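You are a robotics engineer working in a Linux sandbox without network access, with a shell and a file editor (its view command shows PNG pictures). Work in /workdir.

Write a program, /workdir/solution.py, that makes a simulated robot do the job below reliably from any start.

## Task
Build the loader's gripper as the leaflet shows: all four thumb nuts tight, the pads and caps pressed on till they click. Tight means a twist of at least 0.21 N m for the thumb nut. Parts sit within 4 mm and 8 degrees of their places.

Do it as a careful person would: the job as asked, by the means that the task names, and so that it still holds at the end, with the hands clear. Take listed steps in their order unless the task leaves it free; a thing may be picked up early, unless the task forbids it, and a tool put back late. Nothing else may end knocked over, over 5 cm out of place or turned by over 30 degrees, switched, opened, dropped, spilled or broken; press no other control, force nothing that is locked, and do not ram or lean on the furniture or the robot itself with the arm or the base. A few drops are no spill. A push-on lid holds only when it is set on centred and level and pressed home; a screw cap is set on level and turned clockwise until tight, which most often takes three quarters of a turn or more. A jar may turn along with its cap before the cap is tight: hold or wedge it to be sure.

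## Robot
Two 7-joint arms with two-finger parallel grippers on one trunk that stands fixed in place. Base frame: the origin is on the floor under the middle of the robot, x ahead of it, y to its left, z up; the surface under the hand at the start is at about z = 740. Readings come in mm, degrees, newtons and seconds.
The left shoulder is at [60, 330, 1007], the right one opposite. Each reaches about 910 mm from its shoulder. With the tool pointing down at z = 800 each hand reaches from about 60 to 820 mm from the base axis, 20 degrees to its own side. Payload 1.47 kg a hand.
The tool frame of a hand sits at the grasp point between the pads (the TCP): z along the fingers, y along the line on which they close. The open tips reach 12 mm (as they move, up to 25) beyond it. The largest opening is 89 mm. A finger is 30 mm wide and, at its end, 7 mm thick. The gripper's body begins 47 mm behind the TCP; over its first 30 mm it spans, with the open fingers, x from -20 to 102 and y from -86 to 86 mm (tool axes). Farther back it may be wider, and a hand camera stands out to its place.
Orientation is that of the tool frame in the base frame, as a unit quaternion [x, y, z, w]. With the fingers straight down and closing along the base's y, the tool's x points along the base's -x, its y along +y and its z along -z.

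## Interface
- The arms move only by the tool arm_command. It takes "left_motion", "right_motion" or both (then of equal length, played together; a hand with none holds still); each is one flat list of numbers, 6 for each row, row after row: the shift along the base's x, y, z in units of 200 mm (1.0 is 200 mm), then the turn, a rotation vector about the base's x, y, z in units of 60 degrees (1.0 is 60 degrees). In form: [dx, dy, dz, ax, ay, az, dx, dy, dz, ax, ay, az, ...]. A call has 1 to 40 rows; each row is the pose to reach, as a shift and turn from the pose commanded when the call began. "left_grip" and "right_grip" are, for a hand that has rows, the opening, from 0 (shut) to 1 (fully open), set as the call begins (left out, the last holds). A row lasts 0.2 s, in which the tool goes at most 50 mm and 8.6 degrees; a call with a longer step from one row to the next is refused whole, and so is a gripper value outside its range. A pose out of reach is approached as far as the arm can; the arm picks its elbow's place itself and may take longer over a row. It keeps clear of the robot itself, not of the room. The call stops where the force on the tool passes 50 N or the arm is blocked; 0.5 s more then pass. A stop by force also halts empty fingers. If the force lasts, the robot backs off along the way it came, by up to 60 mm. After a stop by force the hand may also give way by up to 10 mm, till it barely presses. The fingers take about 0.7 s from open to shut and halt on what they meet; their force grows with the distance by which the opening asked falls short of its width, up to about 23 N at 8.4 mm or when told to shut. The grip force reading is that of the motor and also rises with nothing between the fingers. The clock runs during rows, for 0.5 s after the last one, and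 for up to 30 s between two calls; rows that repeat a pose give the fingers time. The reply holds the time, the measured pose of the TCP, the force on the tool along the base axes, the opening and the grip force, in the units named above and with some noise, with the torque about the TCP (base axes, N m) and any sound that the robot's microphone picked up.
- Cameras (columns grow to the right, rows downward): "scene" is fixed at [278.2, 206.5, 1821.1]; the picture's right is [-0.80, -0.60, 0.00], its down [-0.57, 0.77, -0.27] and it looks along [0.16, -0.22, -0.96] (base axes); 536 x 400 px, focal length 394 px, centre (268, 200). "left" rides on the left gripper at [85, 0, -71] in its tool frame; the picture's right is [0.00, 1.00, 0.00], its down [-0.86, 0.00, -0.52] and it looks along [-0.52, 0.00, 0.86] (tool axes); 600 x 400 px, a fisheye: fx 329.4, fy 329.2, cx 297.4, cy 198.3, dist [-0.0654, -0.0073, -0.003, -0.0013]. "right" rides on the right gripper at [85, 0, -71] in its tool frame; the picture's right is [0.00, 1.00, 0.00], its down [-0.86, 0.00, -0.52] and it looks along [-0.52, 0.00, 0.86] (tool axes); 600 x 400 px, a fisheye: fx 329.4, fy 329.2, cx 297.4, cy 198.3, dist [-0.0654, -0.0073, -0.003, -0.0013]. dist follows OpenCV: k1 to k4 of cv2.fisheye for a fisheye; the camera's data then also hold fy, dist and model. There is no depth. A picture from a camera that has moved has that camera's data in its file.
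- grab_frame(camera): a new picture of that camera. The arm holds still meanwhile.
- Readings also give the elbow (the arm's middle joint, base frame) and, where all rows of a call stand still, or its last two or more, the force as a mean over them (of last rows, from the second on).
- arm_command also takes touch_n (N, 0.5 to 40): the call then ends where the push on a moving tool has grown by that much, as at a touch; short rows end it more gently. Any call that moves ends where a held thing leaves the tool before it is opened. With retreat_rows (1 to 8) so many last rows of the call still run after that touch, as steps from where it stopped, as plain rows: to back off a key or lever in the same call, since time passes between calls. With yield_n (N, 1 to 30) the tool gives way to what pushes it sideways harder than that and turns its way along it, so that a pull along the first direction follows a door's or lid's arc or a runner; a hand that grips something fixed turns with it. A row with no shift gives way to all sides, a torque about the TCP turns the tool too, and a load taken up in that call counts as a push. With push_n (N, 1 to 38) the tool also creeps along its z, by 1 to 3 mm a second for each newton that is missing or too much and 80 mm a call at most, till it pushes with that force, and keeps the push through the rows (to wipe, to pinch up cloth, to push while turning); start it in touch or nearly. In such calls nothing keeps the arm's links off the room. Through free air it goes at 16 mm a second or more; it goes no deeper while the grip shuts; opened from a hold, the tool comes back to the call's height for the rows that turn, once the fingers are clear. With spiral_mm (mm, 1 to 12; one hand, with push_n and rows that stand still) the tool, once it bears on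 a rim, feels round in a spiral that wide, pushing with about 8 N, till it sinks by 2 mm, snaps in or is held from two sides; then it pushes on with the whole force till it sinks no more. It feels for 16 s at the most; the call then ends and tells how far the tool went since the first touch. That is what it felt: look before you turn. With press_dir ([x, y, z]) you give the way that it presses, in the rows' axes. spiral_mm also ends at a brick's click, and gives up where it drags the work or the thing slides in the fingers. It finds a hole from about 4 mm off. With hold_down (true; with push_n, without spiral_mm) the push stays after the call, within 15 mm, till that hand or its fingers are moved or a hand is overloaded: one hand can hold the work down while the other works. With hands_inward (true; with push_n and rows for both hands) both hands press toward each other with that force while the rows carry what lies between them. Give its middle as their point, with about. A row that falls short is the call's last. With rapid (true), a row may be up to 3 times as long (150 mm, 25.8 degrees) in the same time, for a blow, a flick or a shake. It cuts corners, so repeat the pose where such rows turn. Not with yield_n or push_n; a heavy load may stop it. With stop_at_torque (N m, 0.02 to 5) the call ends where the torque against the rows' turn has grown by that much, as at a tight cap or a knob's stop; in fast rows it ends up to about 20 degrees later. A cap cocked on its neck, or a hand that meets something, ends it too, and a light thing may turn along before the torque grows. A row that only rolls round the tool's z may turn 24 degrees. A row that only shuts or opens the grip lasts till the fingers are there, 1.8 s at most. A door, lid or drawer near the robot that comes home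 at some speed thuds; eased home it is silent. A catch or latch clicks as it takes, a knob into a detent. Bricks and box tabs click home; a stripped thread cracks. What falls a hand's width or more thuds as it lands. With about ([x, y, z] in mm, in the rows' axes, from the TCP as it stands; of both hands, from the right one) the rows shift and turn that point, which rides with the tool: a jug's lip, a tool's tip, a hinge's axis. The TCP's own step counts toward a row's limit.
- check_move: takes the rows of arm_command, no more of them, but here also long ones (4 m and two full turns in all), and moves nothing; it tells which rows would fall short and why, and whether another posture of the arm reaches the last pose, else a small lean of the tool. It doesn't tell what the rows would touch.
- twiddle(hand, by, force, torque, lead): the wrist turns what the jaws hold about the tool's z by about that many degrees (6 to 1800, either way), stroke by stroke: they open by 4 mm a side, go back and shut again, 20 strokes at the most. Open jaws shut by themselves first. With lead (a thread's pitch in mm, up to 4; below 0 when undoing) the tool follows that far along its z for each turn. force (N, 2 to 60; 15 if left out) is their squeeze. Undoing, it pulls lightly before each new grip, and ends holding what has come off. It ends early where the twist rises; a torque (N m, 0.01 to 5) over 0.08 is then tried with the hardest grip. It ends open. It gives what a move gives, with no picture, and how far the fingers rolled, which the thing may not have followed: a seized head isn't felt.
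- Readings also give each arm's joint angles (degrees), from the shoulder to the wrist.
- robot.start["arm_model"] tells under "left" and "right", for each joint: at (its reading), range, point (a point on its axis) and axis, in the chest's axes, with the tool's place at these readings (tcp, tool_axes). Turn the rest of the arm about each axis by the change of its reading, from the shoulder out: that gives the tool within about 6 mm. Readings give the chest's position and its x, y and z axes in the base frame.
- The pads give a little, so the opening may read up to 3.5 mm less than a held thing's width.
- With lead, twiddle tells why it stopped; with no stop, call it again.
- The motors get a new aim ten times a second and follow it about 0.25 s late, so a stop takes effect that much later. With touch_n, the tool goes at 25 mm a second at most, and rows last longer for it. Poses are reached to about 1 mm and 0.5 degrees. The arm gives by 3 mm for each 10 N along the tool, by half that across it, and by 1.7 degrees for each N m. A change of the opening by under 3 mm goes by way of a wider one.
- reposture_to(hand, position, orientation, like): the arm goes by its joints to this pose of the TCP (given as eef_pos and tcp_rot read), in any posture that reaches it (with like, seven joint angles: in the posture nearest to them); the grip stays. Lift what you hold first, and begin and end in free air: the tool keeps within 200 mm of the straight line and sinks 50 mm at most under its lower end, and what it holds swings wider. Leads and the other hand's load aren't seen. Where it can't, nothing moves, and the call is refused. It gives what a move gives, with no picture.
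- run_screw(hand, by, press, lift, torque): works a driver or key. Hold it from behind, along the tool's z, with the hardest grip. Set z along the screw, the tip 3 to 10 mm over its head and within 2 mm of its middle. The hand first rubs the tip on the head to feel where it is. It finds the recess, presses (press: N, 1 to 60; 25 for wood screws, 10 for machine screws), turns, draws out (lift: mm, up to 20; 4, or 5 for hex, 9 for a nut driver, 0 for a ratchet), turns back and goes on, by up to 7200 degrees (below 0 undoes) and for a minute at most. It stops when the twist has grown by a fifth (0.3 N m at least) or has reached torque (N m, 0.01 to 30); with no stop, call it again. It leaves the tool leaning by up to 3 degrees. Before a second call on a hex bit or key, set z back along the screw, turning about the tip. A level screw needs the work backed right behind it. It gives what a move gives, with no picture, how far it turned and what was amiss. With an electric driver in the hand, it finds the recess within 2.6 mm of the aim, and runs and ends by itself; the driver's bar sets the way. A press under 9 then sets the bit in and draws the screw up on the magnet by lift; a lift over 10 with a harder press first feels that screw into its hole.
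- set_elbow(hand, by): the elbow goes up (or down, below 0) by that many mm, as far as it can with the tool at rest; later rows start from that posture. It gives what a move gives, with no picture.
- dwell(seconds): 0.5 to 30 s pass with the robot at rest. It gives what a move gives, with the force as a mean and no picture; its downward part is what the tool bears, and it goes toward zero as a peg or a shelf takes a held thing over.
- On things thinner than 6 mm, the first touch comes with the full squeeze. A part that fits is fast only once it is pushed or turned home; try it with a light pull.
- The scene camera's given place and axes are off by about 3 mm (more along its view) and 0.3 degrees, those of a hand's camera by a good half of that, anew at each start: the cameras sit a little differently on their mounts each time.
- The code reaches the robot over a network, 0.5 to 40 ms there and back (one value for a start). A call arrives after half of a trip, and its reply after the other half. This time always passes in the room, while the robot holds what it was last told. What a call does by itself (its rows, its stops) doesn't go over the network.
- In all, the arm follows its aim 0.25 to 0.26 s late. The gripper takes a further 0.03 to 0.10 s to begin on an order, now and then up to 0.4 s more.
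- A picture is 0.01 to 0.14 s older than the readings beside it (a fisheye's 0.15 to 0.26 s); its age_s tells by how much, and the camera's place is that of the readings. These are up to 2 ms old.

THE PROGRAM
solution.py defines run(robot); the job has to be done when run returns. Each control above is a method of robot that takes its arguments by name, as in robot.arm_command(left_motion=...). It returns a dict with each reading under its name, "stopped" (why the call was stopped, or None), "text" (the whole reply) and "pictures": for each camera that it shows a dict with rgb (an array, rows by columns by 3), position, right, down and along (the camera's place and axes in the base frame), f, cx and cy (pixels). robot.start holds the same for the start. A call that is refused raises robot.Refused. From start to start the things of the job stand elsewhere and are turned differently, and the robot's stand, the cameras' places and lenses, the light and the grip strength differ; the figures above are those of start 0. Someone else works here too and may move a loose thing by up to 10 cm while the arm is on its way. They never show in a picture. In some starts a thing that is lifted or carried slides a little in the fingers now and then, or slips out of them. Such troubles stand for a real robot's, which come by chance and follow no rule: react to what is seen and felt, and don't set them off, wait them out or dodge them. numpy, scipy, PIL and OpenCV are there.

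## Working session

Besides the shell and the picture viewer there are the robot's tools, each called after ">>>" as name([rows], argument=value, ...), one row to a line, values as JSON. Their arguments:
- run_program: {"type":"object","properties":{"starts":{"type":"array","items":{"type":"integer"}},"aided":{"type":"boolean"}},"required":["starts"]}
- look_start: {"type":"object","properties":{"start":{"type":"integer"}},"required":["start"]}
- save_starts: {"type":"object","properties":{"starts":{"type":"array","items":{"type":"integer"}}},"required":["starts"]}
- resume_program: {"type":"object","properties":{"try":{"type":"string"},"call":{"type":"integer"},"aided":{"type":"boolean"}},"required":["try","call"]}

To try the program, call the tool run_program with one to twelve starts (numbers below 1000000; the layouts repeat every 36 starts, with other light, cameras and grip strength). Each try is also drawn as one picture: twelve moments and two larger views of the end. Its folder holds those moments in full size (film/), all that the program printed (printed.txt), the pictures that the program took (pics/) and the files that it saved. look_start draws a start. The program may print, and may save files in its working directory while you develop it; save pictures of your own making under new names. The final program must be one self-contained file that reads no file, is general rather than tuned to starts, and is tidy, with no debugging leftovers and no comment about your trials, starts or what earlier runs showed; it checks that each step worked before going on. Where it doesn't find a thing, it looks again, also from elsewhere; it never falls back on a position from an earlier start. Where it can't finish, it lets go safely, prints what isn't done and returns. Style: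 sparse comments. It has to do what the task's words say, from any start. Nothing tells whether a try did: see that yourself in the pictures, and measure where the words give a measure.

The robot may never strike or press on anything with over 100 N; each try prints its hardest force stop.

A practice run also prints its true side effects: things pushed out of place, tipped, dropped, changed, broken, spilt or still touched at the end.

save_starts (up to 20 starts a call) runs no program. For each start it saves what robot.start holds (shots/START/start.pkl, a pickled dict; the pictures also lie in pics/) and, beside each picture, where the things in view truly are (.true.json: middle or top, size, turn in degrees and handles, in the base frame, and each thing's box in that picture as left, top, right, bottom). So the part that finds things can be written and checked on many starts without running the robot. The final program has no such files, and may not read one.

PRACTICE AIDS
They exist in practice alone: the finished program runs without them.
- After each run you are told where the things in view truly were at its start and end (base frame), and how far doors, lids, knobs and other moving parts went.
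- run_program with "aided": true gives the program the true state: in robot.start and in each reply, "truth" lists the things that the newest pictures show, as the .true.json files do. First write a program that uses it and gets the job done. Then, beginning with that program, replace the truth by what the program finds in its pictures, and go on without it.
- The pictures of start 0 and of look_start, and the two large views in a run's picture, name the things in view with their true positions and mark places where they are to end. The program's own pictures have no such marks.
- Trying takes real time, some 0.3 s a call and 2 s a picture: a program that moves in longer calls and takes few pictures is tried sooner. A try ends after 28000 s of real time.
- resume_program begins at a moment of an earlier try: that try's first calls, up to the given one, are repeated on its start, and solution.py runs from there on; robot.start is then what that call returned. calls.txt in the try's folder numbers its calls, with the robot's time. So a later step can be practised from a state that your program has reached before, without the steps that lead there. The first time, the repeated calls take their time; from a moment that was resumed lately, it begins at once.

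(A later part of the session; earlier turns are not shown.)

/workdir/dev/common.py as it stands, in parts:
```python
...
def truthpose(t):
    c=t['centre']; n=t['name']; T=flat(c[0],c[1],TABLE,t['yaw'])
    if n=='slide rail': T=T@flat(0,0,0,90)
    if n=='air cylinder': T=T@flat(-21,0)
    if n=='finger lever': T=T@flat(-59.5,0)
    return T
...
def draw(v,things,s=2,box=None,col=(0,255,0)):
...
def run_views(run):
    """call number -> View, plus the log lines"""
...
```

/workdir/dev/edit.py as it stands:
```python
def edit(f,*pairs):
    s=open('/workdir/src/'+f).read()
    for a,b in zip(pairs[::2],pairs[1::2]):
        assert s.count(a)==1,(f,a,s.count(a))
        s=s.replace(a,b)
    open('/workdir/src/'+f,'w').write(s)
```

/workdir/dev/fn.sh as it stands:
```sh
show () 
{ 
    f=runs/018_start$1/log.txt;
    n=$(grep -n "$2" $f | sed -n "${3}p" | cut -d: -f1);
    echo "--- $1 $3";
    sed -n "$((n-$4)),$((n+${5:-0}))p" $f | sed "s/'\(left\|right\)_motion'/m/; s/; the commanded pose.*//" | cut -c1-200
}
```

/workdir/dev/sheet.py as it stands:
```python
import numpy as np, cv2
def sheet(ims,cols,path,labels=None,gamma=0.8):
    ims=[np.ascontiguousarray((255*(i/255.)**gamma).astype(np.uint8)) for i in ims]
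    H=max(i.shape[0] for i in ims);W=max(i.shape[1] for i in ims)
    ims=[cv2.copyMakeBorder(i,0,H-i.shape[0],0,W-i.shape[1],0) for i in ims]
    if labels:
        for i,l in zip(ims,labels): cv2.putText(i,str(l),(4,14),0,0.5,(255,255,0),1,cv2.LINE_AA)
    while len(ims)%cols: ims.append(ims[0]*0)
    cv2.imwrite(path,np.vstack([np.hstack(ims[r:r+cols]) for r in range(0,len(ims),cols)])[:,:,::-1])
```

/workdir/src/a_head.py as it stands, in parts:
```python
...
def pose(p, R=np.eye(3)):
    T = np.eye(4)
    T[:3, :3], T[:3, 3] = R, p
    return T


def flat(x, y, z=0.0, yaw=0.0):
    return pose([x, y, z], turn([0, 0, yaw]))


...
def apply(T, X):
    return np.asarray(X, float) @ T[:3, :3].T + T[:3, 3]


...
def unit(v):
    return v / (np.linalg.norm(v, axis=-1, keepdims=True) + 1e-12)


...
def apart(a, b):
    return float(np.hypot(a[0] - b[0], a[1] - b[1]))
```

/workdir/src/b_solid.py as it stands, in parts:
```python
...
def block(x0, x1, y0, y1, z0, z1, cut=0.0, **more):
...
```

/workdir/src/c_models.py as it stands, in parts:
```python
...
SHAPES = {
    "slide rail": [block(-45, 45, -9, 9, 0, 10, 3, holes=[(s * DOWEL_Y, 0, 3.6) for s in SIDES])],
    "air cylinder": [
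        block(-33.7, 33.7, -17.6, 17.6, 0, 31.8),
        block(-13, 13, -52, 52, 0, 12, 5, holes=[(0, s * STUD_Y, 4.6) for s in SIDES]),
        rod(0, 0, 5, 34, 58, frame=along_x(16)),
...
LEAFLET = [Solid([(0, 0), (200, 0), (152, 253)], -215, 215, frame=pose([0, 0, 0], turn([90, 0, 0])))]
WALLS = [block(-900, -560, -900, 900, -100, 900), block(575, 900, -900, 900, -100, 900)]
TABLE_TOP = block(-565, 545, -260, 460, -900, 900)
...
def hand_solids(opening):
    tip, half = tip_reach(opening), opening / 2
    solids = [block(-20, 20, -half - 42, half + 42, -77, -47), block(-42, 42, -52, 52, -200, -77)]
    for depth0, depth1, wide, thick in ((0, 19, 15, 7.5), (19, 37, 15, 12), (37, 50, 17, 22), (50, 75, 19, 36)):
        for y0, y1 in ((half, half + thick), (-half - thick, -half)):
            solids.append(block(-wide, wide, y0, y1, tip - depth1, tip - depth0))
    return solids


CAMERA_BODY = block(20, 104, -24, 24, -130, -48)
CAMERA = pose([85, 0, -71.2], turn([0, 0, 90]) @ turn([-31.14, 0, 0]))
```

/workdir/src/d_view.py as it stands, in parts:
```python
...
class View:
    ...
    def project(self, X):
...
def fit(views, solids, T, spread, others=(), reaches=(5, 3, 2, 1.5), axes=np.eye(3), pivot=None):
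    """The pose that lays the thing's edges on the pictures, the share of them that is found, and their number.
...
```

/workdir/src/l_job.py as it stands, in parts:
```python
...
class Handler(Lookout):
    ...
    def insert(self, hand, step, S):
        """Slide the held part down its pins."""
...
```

View /workdir/v/a.png

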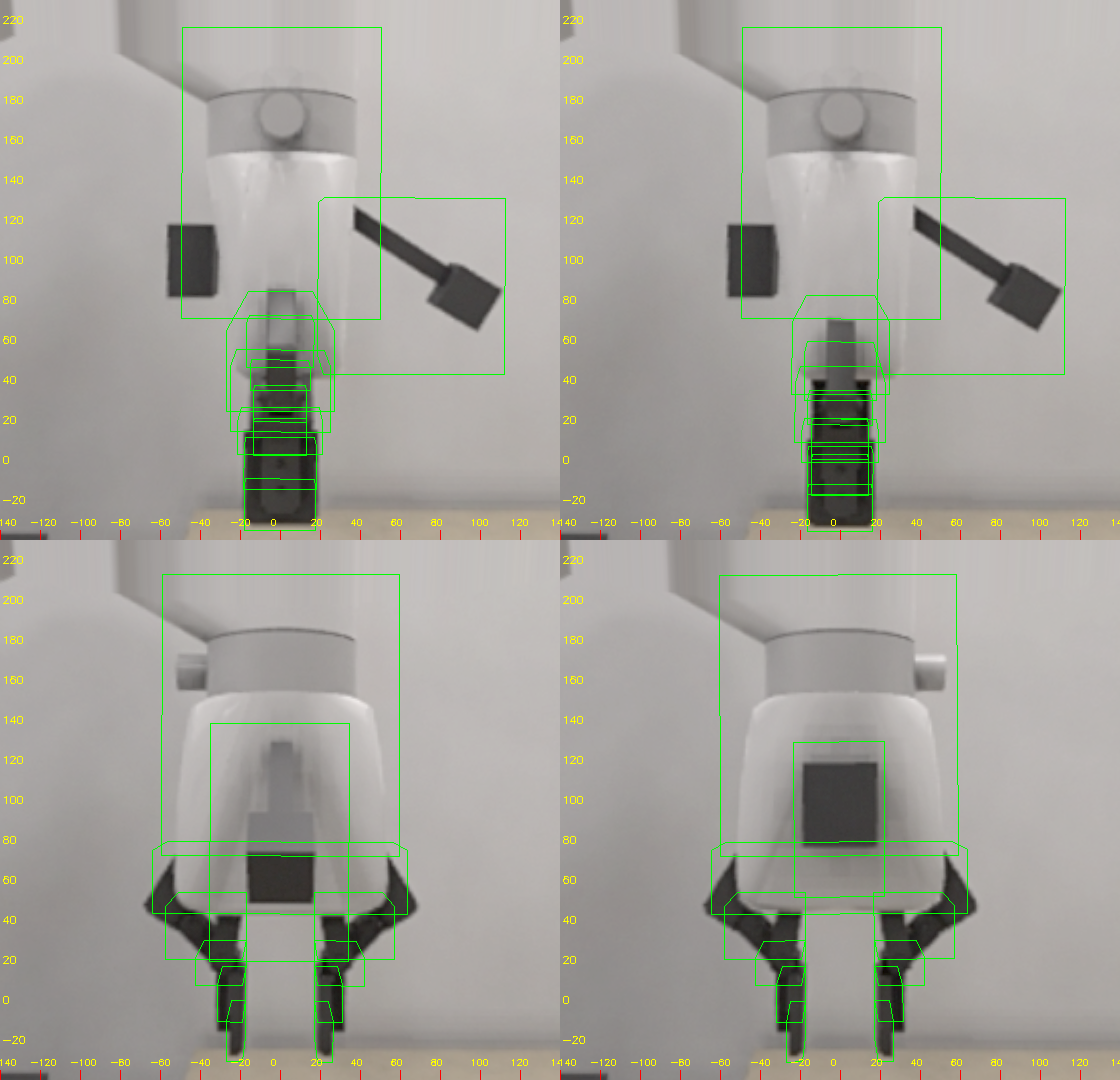

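```bash
cd /workdir; python3 - <<'EOF'
import sys; sys.path.insert(0,'dev')
from edit import edit
edit('c_models.py','''    solids = [block(-20, 20, -half - 42, half + 42, -77, -47), block(-42, 42, -52, 52, -200, -77)]
    for depth0, depth1, wide, thick in ((0, 19, 15, 7.5), (19, 37, 15, 12), (37, 50, 17, 22), (50, 75, 19, 36)):''',
'''    knuckle = 54 + 0.38 * opening
    solids = [block(-22, 33, -53, 53, -77, -47), block(-40, 40, -52, 52, -200, -77), block(-58, -40, -20, 20, -120, -79),
              block(-15, 15, -knuckle, knuckle, -75, tip - 62)]
    for depth0, depth1, wide, thick in ((0, 16, 15, 7.5), (16, 37, 15, 13), (37, 50, 17, 24), (50, 75, 19, 37)):''',
"block(20, 104, -24, 24, -130, -48)","block(20, 104, -22, 22, -130, -56)","block(575, 900","block(572, 900")
EOF
. dev/fn.sh; show 19 "doesn't go onto" 1 22; show 9 "doesn't go onto" 1 12 | grep -v '^ *#'; show 4 "doesn't go onto" 1 20 | grep -v '^ *#'; grep -h '^SEAT jaw' runs/01[68]*/log.txt | awk '{printf "%s ",$4}'
```

```text
--- 19 1
  #659 t=2300.5 l arm_ {'left_grip': 0.4, m: ([0.0, 0.0, 0.0, 0.0, 0.0, 0.0], 1)} -> [466.4, 24.4, 785.3] F [-0.8, -0.9, -0.6] M [0.01, 0.02, -0.01] w 36.4 j3/7 [7.2, 10.3]  
  #660 t=2301.6 l arm_ {m: ([0.1, 0.1, 40.0, 0.0, 0.0, 0.0], 3)} -> [465.9, 25.3, 824.7] F [-0.5, 0.2, -1.1] M [0.02, -0.03, 0.03] w 36.4 j3/7 [7.8, 9.5]  
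choose jaw pad [418.29, -231.43, 740.0] right True 0.23 40 tilt 0.0
  #661 t=2308.6 r arm_ {'right_grip': 0.45, m: ([0.0, 0.0, 0.0, 0.0, 0.0, 0.0], 1)} -> [300.3, -329.9, 1059.7] F [1.0, 0.1, -0.3] M [-0.01, 0.01, 0.01] w 40.0 j3/7 [0.0, -0.1]  
  #662 t=2310.9 l repo {} -> [300.3, 330.4, 1059.7] F [0.2, -0.5, -0.1] M [-0.02, 0.01, 0.0] w 36.4 j3/7 [-0.1, 0.1]  
  #663 t=2314.0 r repo {} -> [418.1, -231.8, 828.3] F [-0.1, -0.6, 0.2] M [0.01, 0.02, 0.01] w 40.0 j3/7 [2.8, 104.7]  
  #664 look right [418.52, -231.3, 828.12]
pre jaw pad [418.5, -231.29, 740.0] [0.21, 0.15, 0.0] 0.0
over jaw pad [19, 10]
  #665 t=2316.1 r arm_ {m: ([0.2, 0.1, -16.0, -0.0, 0.0, -0.0], 1)} -> [418.9, -230.8, 812.9] F [-0.3, 0.1, 0.3] M [-0.01, 0.02, -0.03] w 40.0 j3/7 [2.9, 104.8]  
  #666 t=2318.4 r arm_ {'touch_n': 4, m: ([0.0, 0.0, -42.0, 0.0, -0.0, 0.0], 9)} -> [419.0, -231.1, 770.2] F [0.8, 0.9, -1.0] M [0.02, 0.01, -0.02] w 40.0 j3/7 [2.8, 105.3]  
  #667 t=2319.5 r arm_ {'right_grip': 0.0, m: ([0.0, 0.0, 0.0, 0.0, 0.0, 0.0], 1)} -> [418.9, -231.1, 770.2] F [0.4, 0.1, -0.3] M [0.01, 0.01, 0.02] w 23.3 j3/7 [2.8, 105.3]  
  #668 look right [419.23, -230.81, 769.81]
hold [-0.19, 0.04, 29.81] [0.0, 0.0, 30.22] [0.15, 0.07, 0.26] 0.84
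  #669 t=2322.4 r arm_ {m: ([0.0, 0.0, 21.6, 0.0, 0.0, 0.0], 2)} -> [419.1, -231.5, 793.0] F [0.1, -0.1, -0.7] M [-0.01, -0.02, 0.02] w 23.3 j3/7 [2.9, 104.9]  
  #670 t=2324.9 r arm_ {m: ([230.5, 106.7, 57.5, 0.1, 0.2, -4.9], 10)} -> [650.5, -124.3, 849.1] F [-0.4, 0.7, 0.2] M [-0.01, 0.01, 0.0] w 23.3 j3/7 [1.9, 115.2]  
  #671 t=2328.2 r arm_ {'touch_n': 8, m: ([0.0, 0.0, -26.5, -0.0, 0.0, -0.0], 19)} -> [650.0, -124.9, 835.3] F [-0.7, -1.6, 1.1] M [-0.01, -0.01, 0.01] w 23.3 j3/7 [1.7, 115.1] stopped in row 13 (righ
SEAT jaw pad 11.49
  #672 look right [650.11, -124.42, 835.0]
slide [0.01, -0.01, -0.05] 0.89
  #673 t=2331.4 r arm_ {'touch_n': 8, m: ([-1.0, 0.3, -12.5, -0.0, 0.0, -0.0], 12)} -> [648.9, -124.3, 835.4] F [0.0, 0.3, 1.1] M [0.02, 0.05, -0.02] w 23.3 j3/7 [1.6, 115.2] stopped in row 8 (right h
SEAT jaw pad 11.59
TROUBLE the jaw pad doesn't go onto its pins
--- 9 1
hold [-0.15, 0.37, 30.14] [0.0, 0.0, 30.22] [0.09, 0.16, -0.02] 0.68
SEAT jaw pad 11.96
slide [0.02, -0.0, -0.07] 0.83
SEAT jaw pad 12.06
TROUBLE the jaw pad doesn't go onto its pins
--- 4 1
pre jaw pad [435.62, -359.21, 740.0] [0.86, -0.59, 0.0] 0.0
over jaw pad [7, -2]
hold [-0.0, 0.53, 30.44] [0.0, 0.0, 30.22] [-0.04, 0.1, 0.08] 0.41
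SEAT jaw pad 11.35
slide [-0.0, -0.03, -0.42] 0.36
SEAT jaw pad 11.25
TROUBLE the jaw pad doesn't go onto its pins
0.01 0.84 -0.26 10.35 0.35 0.21 10.98 0.18 0.1 -0.12 0.92 0.11 0.92 1.46 11.49 11.59 0.72 11.43 11.53 10.59 -0.21 0.33 11.35 11.25 -0.1 1.27 -0.06 0.16 1.07 0.94 11.96 12.06 11.5 9.9 0.6 
```

```bash
cd /workdir/dev; cat > t.py <<'EOF'
from common import *
ims=[]
for run in ('018_start19','018_start9','018_start4','018_start1','016_start8','016_start2'):
    V,lines=run_views(run); hold=None; levers=[]
    base=[l for l in lines if l.startswith('base')][-1]; b=ast.literal_eval(base[5:base.index(']')+1]); F=flat(*b,float(base.split()[-1]))
    for i,l in enumerate(lines):
        if l.startswith('lever'): m=re.match(r'lever \[(.*), (.*)\] (\S+)',l); levers=(levers+[F@flat(float(m[1]),float(m[2]),42,float(m[3]))])[-2:]
        if l.startswith('hold'): hold=np.array(ast.literal_eval(l[5:l.index(']')+1]))
        if l.startswith('SEAT jaw') and 'look' in lines[i+1]:
            n=int(lines[i+1].split()[0][1:]); v=V[n]; P=pose(apply(v.tool,hold)); pad=SHAPES['jaw pad']
            L=min(levers,key=lambda T:apart(apply(T,[150,0,0]),P[:3,3]))
            hp=fit([v],pad,P,(1,1,0.3,0,0,0),[(SHAPES['finger lever'],L)])
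            hl=fit([v],SHAPES['finger lever'],L,(1,1,0,0,0,1),[(pad,hp.T)],(4,2,1.5),pivot=apply(L,[150,0,0]))
            pin0,pin=apply(L,[150,0,0]),apply(hl.T,[150,0,0])
            print(run,n,l[13:],'| pad(hold)-pin(tour)',(P[:3,3]-pin0)[:2].round(2),'pad fit',(hp.T-P)[:2,3].round(2),'pin fit',(pin-pin0)[:2].round(2),'=> off',(hp.T[:3,3]-pin)[:2].round(2),round(hl.support,2),hl.count,'cam',unit((v.eye-pin)[:2]).round(1))
            u=v.project(pin+[0,0,20]); im=draw(v,[(SHAPES['finger lever'],hl.T),(pad,hp.T)],3); u=(u*3).astype(int); ims.append(im[u[1]-220:u[1]+180,u[0]-200:u[0]+200])
cv2.imwrite('/workdir/v/a.png',np.vstack([np.hstack(ims[:3]),np.hstack(ims[3:6])])[:,:,::-1])
EOF
python3 t.py
```

```text
018_start19 672 11.49 | pad(hold)-pin(tour) [1.27 0.08] pad fit [ 0.02 -0.21] pin fit [0.09 0.86] => off [ 1.21 -0.99] 0.83 90 cam [-0.1 -1. ]
018_start19 726 11.43 | pad(hold)-pin(tour) [0.99 0.48] pad fit [0.03 0.17] pin fit [-0.02 -0.15] => off [1.04 0.8 ] 0.68 53 cam [-0.1  1. ]
018_start19 757 10.59 | pad(hold)-pin(tour) [1.18 0.04] pad fit [0.07 0.11] pin fit [ 0.7  -0.06] => off [0.55 0.2 ] 0.74 53 cam [-0.1  1. ]
018_start9 628 11.96 | pad(hold)-pin(tour) [ 1.56 -0.01] pad fit [ 0.09 -0.13] pin fit [-0.35  0.59] => off [ 2.   -0.72] 0.74 107 cam [ 0.1 -1. ]
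018_start9 657 11.5 | pad(hold)-pin(tour) [ 1.54 -0.13] pad fit [ 0.13 -0.26] pin fit [0.36 0.39] => off [ 1.31 -0.79] 0.86 99 cam [ 0.1 -1. ]
018_start4 652 11.35 | pad(hold)-pin(tour) [2.1  0.97] pad fit [ 0.07 -0.36] pin fit [ 0.42 -0.05] => off [1.74 0.66] 0.78 47 cam [ 0.8 -0.6]
018_start1 573 10.98 | pad(hold)-pin(tour) [1.28 0.07] pad fit [ 0.01 -0.14] pin fit [1.2  0.37] => off [ 0.09 -0.44] 0.85 60 cam [-0.2 -1. ]
016_start8 511 10.35 | pad(hold)-pin(tour) [1.02 1.14] pad fit [ 0.04 -0.1 ] pin fit [0.33 0.63] => off [0.74 0.41] 0.82 87 cam [ 0.1 -1. ]
```

View /workdir/v/a.png

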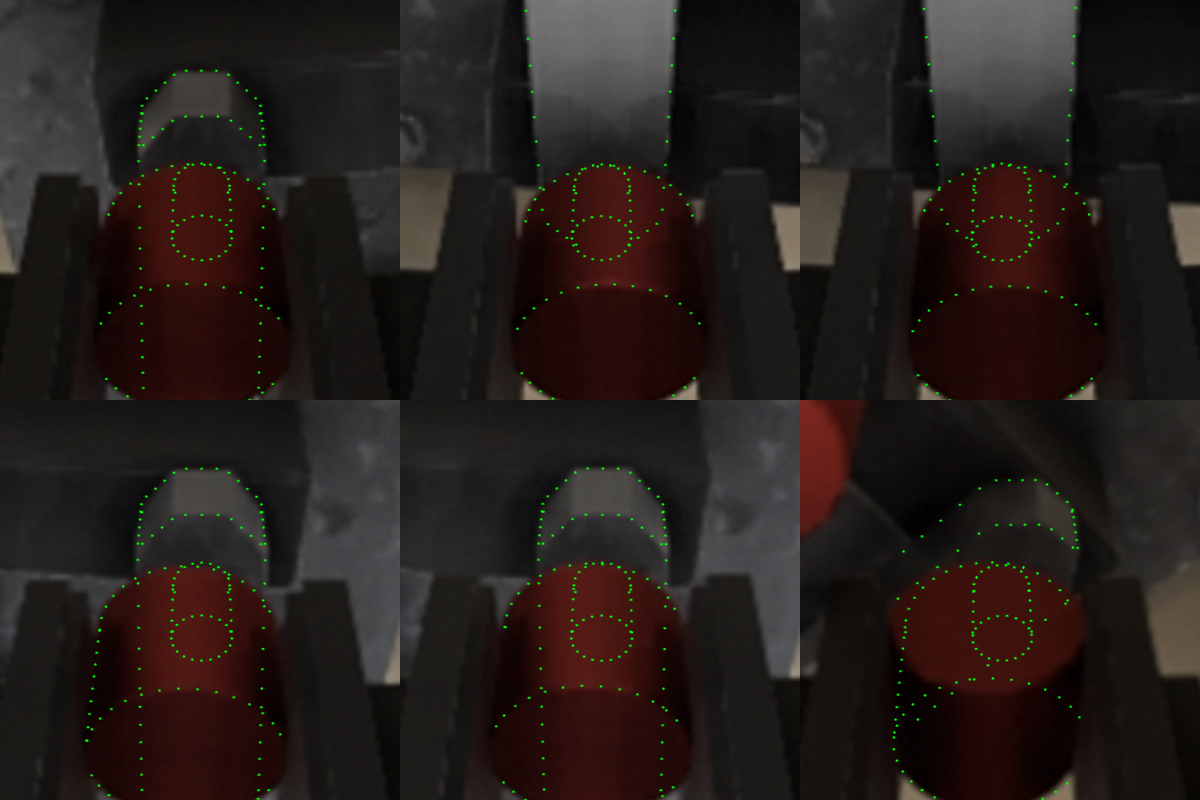

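```bash
cd /workdir; ls; ls src dev; wc -l src/*
```

```text
dev
old
pics
runs
shots
solution.py
src
start0
v
dev:
base0.py
build.sh
cam.py
common.py
crop.py
devlog.py
digest.sh
droptest.py
dry.py
e1.py
e2.py
e3.py
edit.py
fitdims.py
fitround.py
fix0.pkl
fn.sh
inject.py
kin.py
list.py
resume.sh
seats.py
sheet.py
sheetdt.py
slides.py
t.py
t2.py
x1.py
x2.py
x3.py
x4.py
x5.py

src:
a_head.py
b_solid.py
c_models.py
d_view.py
e_find.py
f_bench.py
g_stray.py
h_hand.py
i_mover.py
j_grips.py
k_lookout.py
l_job.py
   89 src/a_head.py
  157 src/b_solid.py
   87 src/c_models.py
  176 src/d_view.py
  138 src/e_find.py
  190 src/f_bench.py
  149 src/g_stray.py
  192 src/h_hand.py
  133 src/i_mover.py
  221 src/j_grips.py
  102 src/k_lookout.py
  338 src/l_job.py
 1972 total
```

```bash
cd /workdir; cat src/a_head.py src/b_solid.py src/c_models.py
```

```text
import time
from collections import namedtuple
from functools import lru_cache
from itertools import product

import cv2
import numpy as np
from scipy.ndimage import gaussian_filter
from scipy.spatial.transform import Rotation

TABLE = 740.0
UP = np.array([0.0, 0.0, 1.0])
DOWN = np.diag([-1.0, 1.0, -1.0])


# ---------------------------------------------------------------- poses

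def turn(vector):
    return cv2.Rodrigues(np.radians(np.asarray(vector, float)))[0]


def turn_vector(R):
    return Rotation.from_matrix(R).as_rotvec(degrees=True)


def pose(p, R=np.eye(3)):
    T = np.eye(4)
    T[:3, :3], T[:3, 3] = R, p
    return T


def flat(x, y, z=0.0, yaw=0.0):
    return pose([x, y, z], turn([0, 0, yaw]))


def aimed(x, y, z, yaw, pitch=0.0):
    """A tool pose; at yaw 0 the camera is toward -x, and pitch lifts the camera's side."""
    return pose([x, y, z], turn([0, 0, yaw]) @ DOWN @ turn([0, pitch, 0]))


def inverse(T):
    return pose(-T[:3, :3].T @ T[:3, 3], T[:3, :3].T)


def apply(T, X):
    return np.asarray(X, float) @ T[:3, :3].T + T[:3, 3]


def shifted(T, by):
    return pose(T[:3, 3] + by, T[:3, :3])


def raised(T, by):
    return shifted(T, UP * by)


def offset(A, B):
    """The shift and turn, in the base's axes, that take pose A to pose B."""
    return np.r_[B[:3, 3] - A[:3, 3], turn_vector(B[:3, :3] @ A[:3, :3].T)]


def angle_between(A, B):
    return float(np.degrees(np.arccos(np.clip((np.sum(A[:3, :3] * B[:3, :3]) - 1) / 2, -1, 1))))


def unit(v):
    return v / (np.linalg.norm(v, axis=-1, keepdims=True) + 1e-12)


def turning(a, b):
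    """The shortest turn that takes direction a to direction b."""
    axis = np.cross(a, b)
    return unit(axis) * np.degrees(np.arctan2(np.linalg.norm(axis), a @ b))


def heading(v):
    return float(np.degrees(np.arctan2(v[1], v[0])))


def wrap(angle, period=360.0):
    return (angle + period / 2) % period - period / 2


def tilt_of(T):
    return float(np.degrees(np.arccos(np.clip(T[2, 2], -1, 1))))


def apart(a, b):
    return float(np.hypot(a[0] - b[0], a[1] - b[1]))


# ---------------------------------------------------------------- shapes

def circle(x, y, r, n):
    a = np.arange(n) * 2 * np.pi / n
    return np.c_[x + r * np.cos(a), y + r * np.sin(a)]


class Solid:
    """A convex prism along z of its own frame, with the edges that a camera can see of it."""

    def __init__(self, outline, z0, z1, holes=(), round_as=None, frame=np.eye(4), socket=0.0):
        self.outline, self.z0, self.z1 = np.array(outline, float), z0, z1
        self.round_as, self.frame = round_as, frame
        side = np.roll(self.outline, -1, axis=0) - self.outline
        self.sides = unit(np.c_[side[:, 1], -side[:, 0]])
        self.normals = np.vstack([np.c_[self.sides, np.zeros(len(side))], UP, -UP])
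        self.offsets = np.r_[(self.sides * self.outline).sum(1), z1, -z0]
        corners = [np.c_[self.outline, np.full(len(side), z)] for z in (z0, z1)]
        self.corners = apply(frame, np.vstack(corners))
        rims = [self.ring(*h) for h in holes]
        if round_as:
            rim = self.ring(*round_as)
        else:
            rim = np.vstack([self.line(a, d) for a, d in zip(self.outline, side)])
        loops = [(r, z) for r in rims + [rim] for z in (z0, z1)] + ([(self.ring(0, 0, socket), z0)] if socket else [])
        self.points = np.vstack([np.c_[r[:, :2], np.full(len(r), z)] for r, z in loops])
        self.tangents = np.vstack([np.c_[r[:, 2:], np.zeros(len(r))] for r, z in loops])

    @staticmethod
    def ring(x, y, r):
        c = circle(0, 0, 1, int(12 + 2.01 * r))
        return np.c_[c * r + [x, y], -c[:, 1], c[:, 0]]

    @staticmethod
    def line(a, d):
        length = np.linalg.norm(d)
        n = int(1.37 + length / (2.5 + length / 80))
        return np.c_[a + np.outer((np.arange(n) + 0.5) / n, d), np.tile(d / length, (n, 1))]

    def edges(self, eye):
        eye = apply(inverse(self.frame), eye)
        if self.round_as:
            x, y, r = self.round_as
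            half = np.arccos(min(1.0, r / max(apart(eye, (x, y)), 1e-6)))
            a = np.arctan2(eye[1] - y, eye[0] - x) + np.array([half, -half])
            grazing = np.c_[x + r * np.cos(a), y + r * np.sin(a)]
        else:
            front = ((eye[:2] - self.outline) * self.sides).sum(1) > 0
            grazing = self.outline[front != np.roll(front, 1)]
        n = int(1.37 + (self.z1 - self.z0) / 2.5)
        z = self.z0 + (np.arange(n) + 0.5) / n * (self.z1 - self.z0)
        walls = np.c_[np.repeat(grazing, n, axis=0), np.tile(z, len(grazing))]
        tangents = np.vstack([self.tangents, np.tile(UP, (len(walls), 1))])
        return apply(self.frame, np.vstack([self.points, walls])), tangents @ self.frame[:3, :3].T

    def crossing(self, A, B, grow=0.0):
        """How far along the way from A to B the solid begins (0 to 1); inf where the way misses it."""
        back = inverse(self.frame)
        A, B = apply(back, A), apply(back, B)
        rate = (B - A) @ self.normals.T + 1e-9
        t = (self.offsets + grow - A @ self.normals.T) / rate
        enter = np.maximum(np.where(rate < 0, t, 0).max(-1), 0)
        return np.where(enter < np.minimum(np.where(rate > 0, t, 1).min(-1), 1), enter, np.inf)

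    def distance(self, X):
        return (apply(inverse(self.frame), X) @ self.normals.T - self.offsets).max(-1)


def rod(x, y, r, z0, z1, bore=0.0, **more):
    return Solid(circle(x, y, r, 16), z0, z1, [(x, y, bore)] if bore else [], (x, y, r), **more)


def block(x0, x1, y0, y1, z0, z1, cut=0.0, **more):
    if cut:
        outline = [(x0 + cut, y0), (x1 - cut, y0), (x1, y0 + cut), (x1, y1 - cut),
                   (x1 - cut, y1), (x0 + cut, y1), (x0, y1 - cut), (x0, y0 + cut)]
    else:
        outline = [(x0, y0), (x1, y0), (x1, y1), (x0, y1)]
    return Solid(outline, z0, z1, **more)


def along_x(z):
    return pose([0, 0, z], turn([0, 90, 0]))


def corners_of(solids):
    return np.vstack([s.corners for s in solids])


def middle(solids):
    corners = corners_of(solids)
    return (corners.min(0) + corners.max(0)) / 2


def skin(solids, spacing=5.0):
    """Points along all edges and over the end faces of these solids."""
    points = []
    for solid in solids:
        n = len(solid.outline)
        for ring in (solid.corners[:n], solid.corners[n:]):
            lines = list(zip(ring, np.roll(ring, 1, axis=0)))
            if n == 4:
                lines += [(ring[0] + f * (ring[3] - ring[0]), ring[1] + f * (ring[2] - ring[1])) for f in (0.25, 0.5, 0.75)]
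            points += [np.linspace(a, b, int(np.linalg.norm(b - a) / spacing) + 1, endpoint=False) for a, b in lines]
        points += [np.linspace(a, b, int(np.linalg.norm(b - a) / spacing / 2) + 2)[1:-1]
                   for a, b in zip(solid.corners[:n], solid.corners[n:])]
    return np.vstack(points)


def distances(X, things, enough=25.0):
    """Each point's distance from these things, as far as it is under `enough`."""
    low, high, out = X.min(0) - enough, X.max(0) + enough, np.full(len(X), float(enough))
    for solids, T in things:
        for solid in solids:
            corners = apply(T, solid.corners)
            a, b = corners.min(0), corners.max(0)
            if (a < high).all() and (b > low).all():
                near = np.flatnonzero(((X > a - enough) & (X < b + enough)).all(1))
                out[near] = np.minimum(out[near], solid.distance(apply(inverse(T), X[near])))
    return out


def gap(X, things, enough=25.0):
    return float(distances(X, things, enough).min())


class Relief:
    """How high things stand over each point of the table, with a margin all round."""

    LOW, STEP, SKY = np.array([0.0, -810.0]), 3.0, 2000.0

    def __init__(self, things, margin=12.0):
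        heights = np.full((360, 540), TABLE, np.float32)
        self.heights = heights
        for solids, T in things:
            for solid in solids:
                corners = apply(T, solid.corners)
                (a, b), (c, d) = self.cells(corners.min(0) - 3), self.cells(corners.max(0) + 3) + 1
                xy = np.dstack(np.mgrid[a:c, b:d]) * self.STEP + self.LOW
                ends = (apply(inverse(T), np.dstack([xy, np.full(xy.shape[:2], z)])) for z in (self.SKY, TABLE))
                share = np.minimum(solid.crossing(*ends, 1.0), 1)
                heights[a:c, b:d] = np.maximum(heights[a:c, b:d], self.SKY - share * (self.SKY - TABLE))
        self.heights = cv2.dilate(heights, disc(margin / self.STEP)) + margin

    def cells(self, X):
        return np.clip(np.rint((X[..., :2] - self.LOW) / self.STEP).astype(int), 0, np.array(self.heights.shape) - 1)

    def lift(self, X, least):
        """How far these points have to rise to clear everything and be `least` over the table."""
        return float((np.maximum(self.heights[tuple(self.cells(X).T)], TABLE + least) - X[:, 2]).max())


def disc(radius):
    size = 2 * int(round(radius)) + 1
    return cv2.getStructuringElement(cv2.MORPH_ELLIPSE, (size, size))


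# ---------------------------------------------------------------- the kit (mm, each in its own frame, foot at z = 0)

SIDES = (1, -1)
PLATE = 32.0
STUD_X, STUD_Y, STUD_TOP = -135.0, 40.0, 54.0
POST_Y, POST_TOP = 36.0, 93.0
DOWEL_X, DOWEL_Y, DOWEL_TOP = 74.0, 12.0, 39.0
LINK = 44.4

FIXTURE = [
    block(-195, 185, -70, 70, 0, 7),
    block(-179, 87, -55, 55, 22, PLATE),
    block(140, 162, -39.5, 39.5, 7, 40.5),
    rod(0, 0, 33, -192, -180, frame=along_x(43)),
    *(rod(0, s * POST_Y, 4, PLATE, POST_TOP) for s in SIDES),
    *(rod(STUD_X, s * STUD_Y, 4, PLATE, STUD_TOP) for s in SIDES),
    *(rod(DOWEL_X, s * DOWEL_Y, 2.8, PLATE, DOWEL_TOP) for s in SIDES),
]

# each part's first solid is the body that the fingers take
SHAPES = {
    "slide rail": [block(-45, 45, -9, 9, 0, 10, 3, holes=[(s * DOWEL_Y, 0, 3.6) for s in SIDES])],
    "air cylinder": [
        block(-33.7, 33.7, -17.6, 17.6, 0, 31.8),
        block(-13, 13, -52, 52, 0, 12, 5, holes=[(0, s * STUD_Y, 4.6) for s in SIDES]),
        rod(0, 0, 5, 34, 58, frame=along_x(16)),
        block(58, 75.6, -21.8, 21.8, 6, 22.3),
        *(rod(s * 22, 0, 3.9, 32, 41.2) for s in SIDES),
        *(rod(67, s * 13, 4, 22, 37.5) for s in SIDES),
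    ],
    "thumb nut": [rod(0, 0, 14, 22.8, 35.4), rod(0, 0, 7.5, 0, 22.8, socket=4.3)],
    "flanged bush": [rod(0, 0, 10.55, 0, 10.1), rod(0, 0, 6.8, 10.1, 22, 4.6)],
    "finger lever": [
        Solid([(-43, -6), (-37, -12), (20, -12), (156.5, -8.8), (162, -3.3), (162, 3.3), (156.5, 8.8),
               (20, 12), (-37, 12), (-43, 6)], 0, 12, [(0, 0, 7.6)]),
        rod(-32, 0, 4, 12, 29.4),
        rod(150, 0, 4, 12, 23.5),
    ],
    "toggle link": [block(-31.1, 31.1, -9, 9, 0, 12, 5, holes=[(s * LINK / 2, 0, 4.6) for s in SIDES])],
    "spacer sleeve": [rod(0, 0, 9.45, 0, 18, 4.9)],
    "cover plate": [block(-28, 28, -52, 52, 0, 10, 8, holes=[(14, s * POST_Y, 4.6) for s in SIDES])],
    "port cap": [rod(0, 0, 7.85, 0, 16.7, socket=4.3), rod(0, 0, 6.5, 16.7, 25.1)],
    "jaw pad": [rod(0, 0, 11.45, 0, 22, socket=4.3)],
}

# period: the turn that maps it onto itself (0: round); reversible: either face may be up;
# steady: the tilt from which it still settles upright; width: between the jaws;
# tips: the fingers' height above its foot; grips: (x, y, yaw)
Kind = namedtuple("Kind", "count period reversible steady width tips grips")
ROUND = [(0, 0, yaw) for yaw in range(0, 360, 15)]
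KIT = {
    "cover plate": Kind(1, 360, True, 60, 56, 1.8, [(0, y, yaw) for y in (0, -20, 20) for yaw in (90, 270)]),
    "jaw pad": Kind(2, 0, False, 30, 24, 5, ROUND),
    "port cap": Kind(2, 0, False, 20, 16, 4, ROUND),
    "toggle link": Kind(2, 180, True, 47, 18, 1.8, [(x, 0, yaw) for x in (0, -10, 10) for yaw in (0, 180)]),
    "spacer sleeve": Kind(2, 0, True, 30, 20, 3, ROUND),
    "flanged bush": Kind(2, 0, False, 35, 22, 1.8, ROUND),
    "finger lever": Kind(2, 360, False, 50, 23.5, 1.8, [(x, 0, yaw) for x in (45, 30, 65, 85) for yaw in (0, 180)]),
    "air cylinder": Kind(1, 360, False, 40, 36, 14, [(x, 0, yaw) for x in (10, -5) for yaw in (0, 180)]),
    "slide rail": Kind(1, 180, True, 50, 18, 1.8, [(x, 0, yaw) for x in (0, -20, 20) for yaw in (0, 180)]),
    "thumb nut": Kind(4, 0, False, 8, 28, 23, ROUND),
}

LEAFLET = [Solid([(0, 0), (200, 0), (152, 253)], -215, 215, frame=pose([0, 0, 0], turn([90, 0, 0])))]
WALLS = [block(-900, -560, -900, 900, -100, 900), block(572, 900, -900, 900, -100, 900)]
TABLE_TOP = block(-565, 545, -260, 460, -900, 900)


def tip_reach(opening):
    return float(np.sqrt(55.0 ** 2 - ((opening - 18) / 2) ** 2)) - 29.7


def hand_solids(opening):
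    tip, half = tip_reach(opening), opening / 2
    knuckle = 54 + 0.38 * opening
    solids = [block(-22, 33, -53, 53, -77, -47), block(-40, 40, -52, 52, -200, -77), block(-58, -40, -20, 20, -120, -79),
              block(-15, 15, -knuckle, knuckle, -75, tip - 62)]
    for depth0, depth1, wide, thick in ((0, 16, 15, 7.5), (16, 37, 15, 13), (37, 50, 17, 24), (50, 75, 19, 37)):
        for y0, y1 in ((half, half + thick), (-half - thick, -half)):
            solids.append(block(-wide, wide, y0, y1, tip - depth1, tip - depth0))
    return solids


CAMERA_BODY = block(20, 104, -22, 22, -130, -56)
CAMERA = pose([85, 0, -71.2], turn([0, 0, 90]) @ turn([-31.14, 0, 0]))
```

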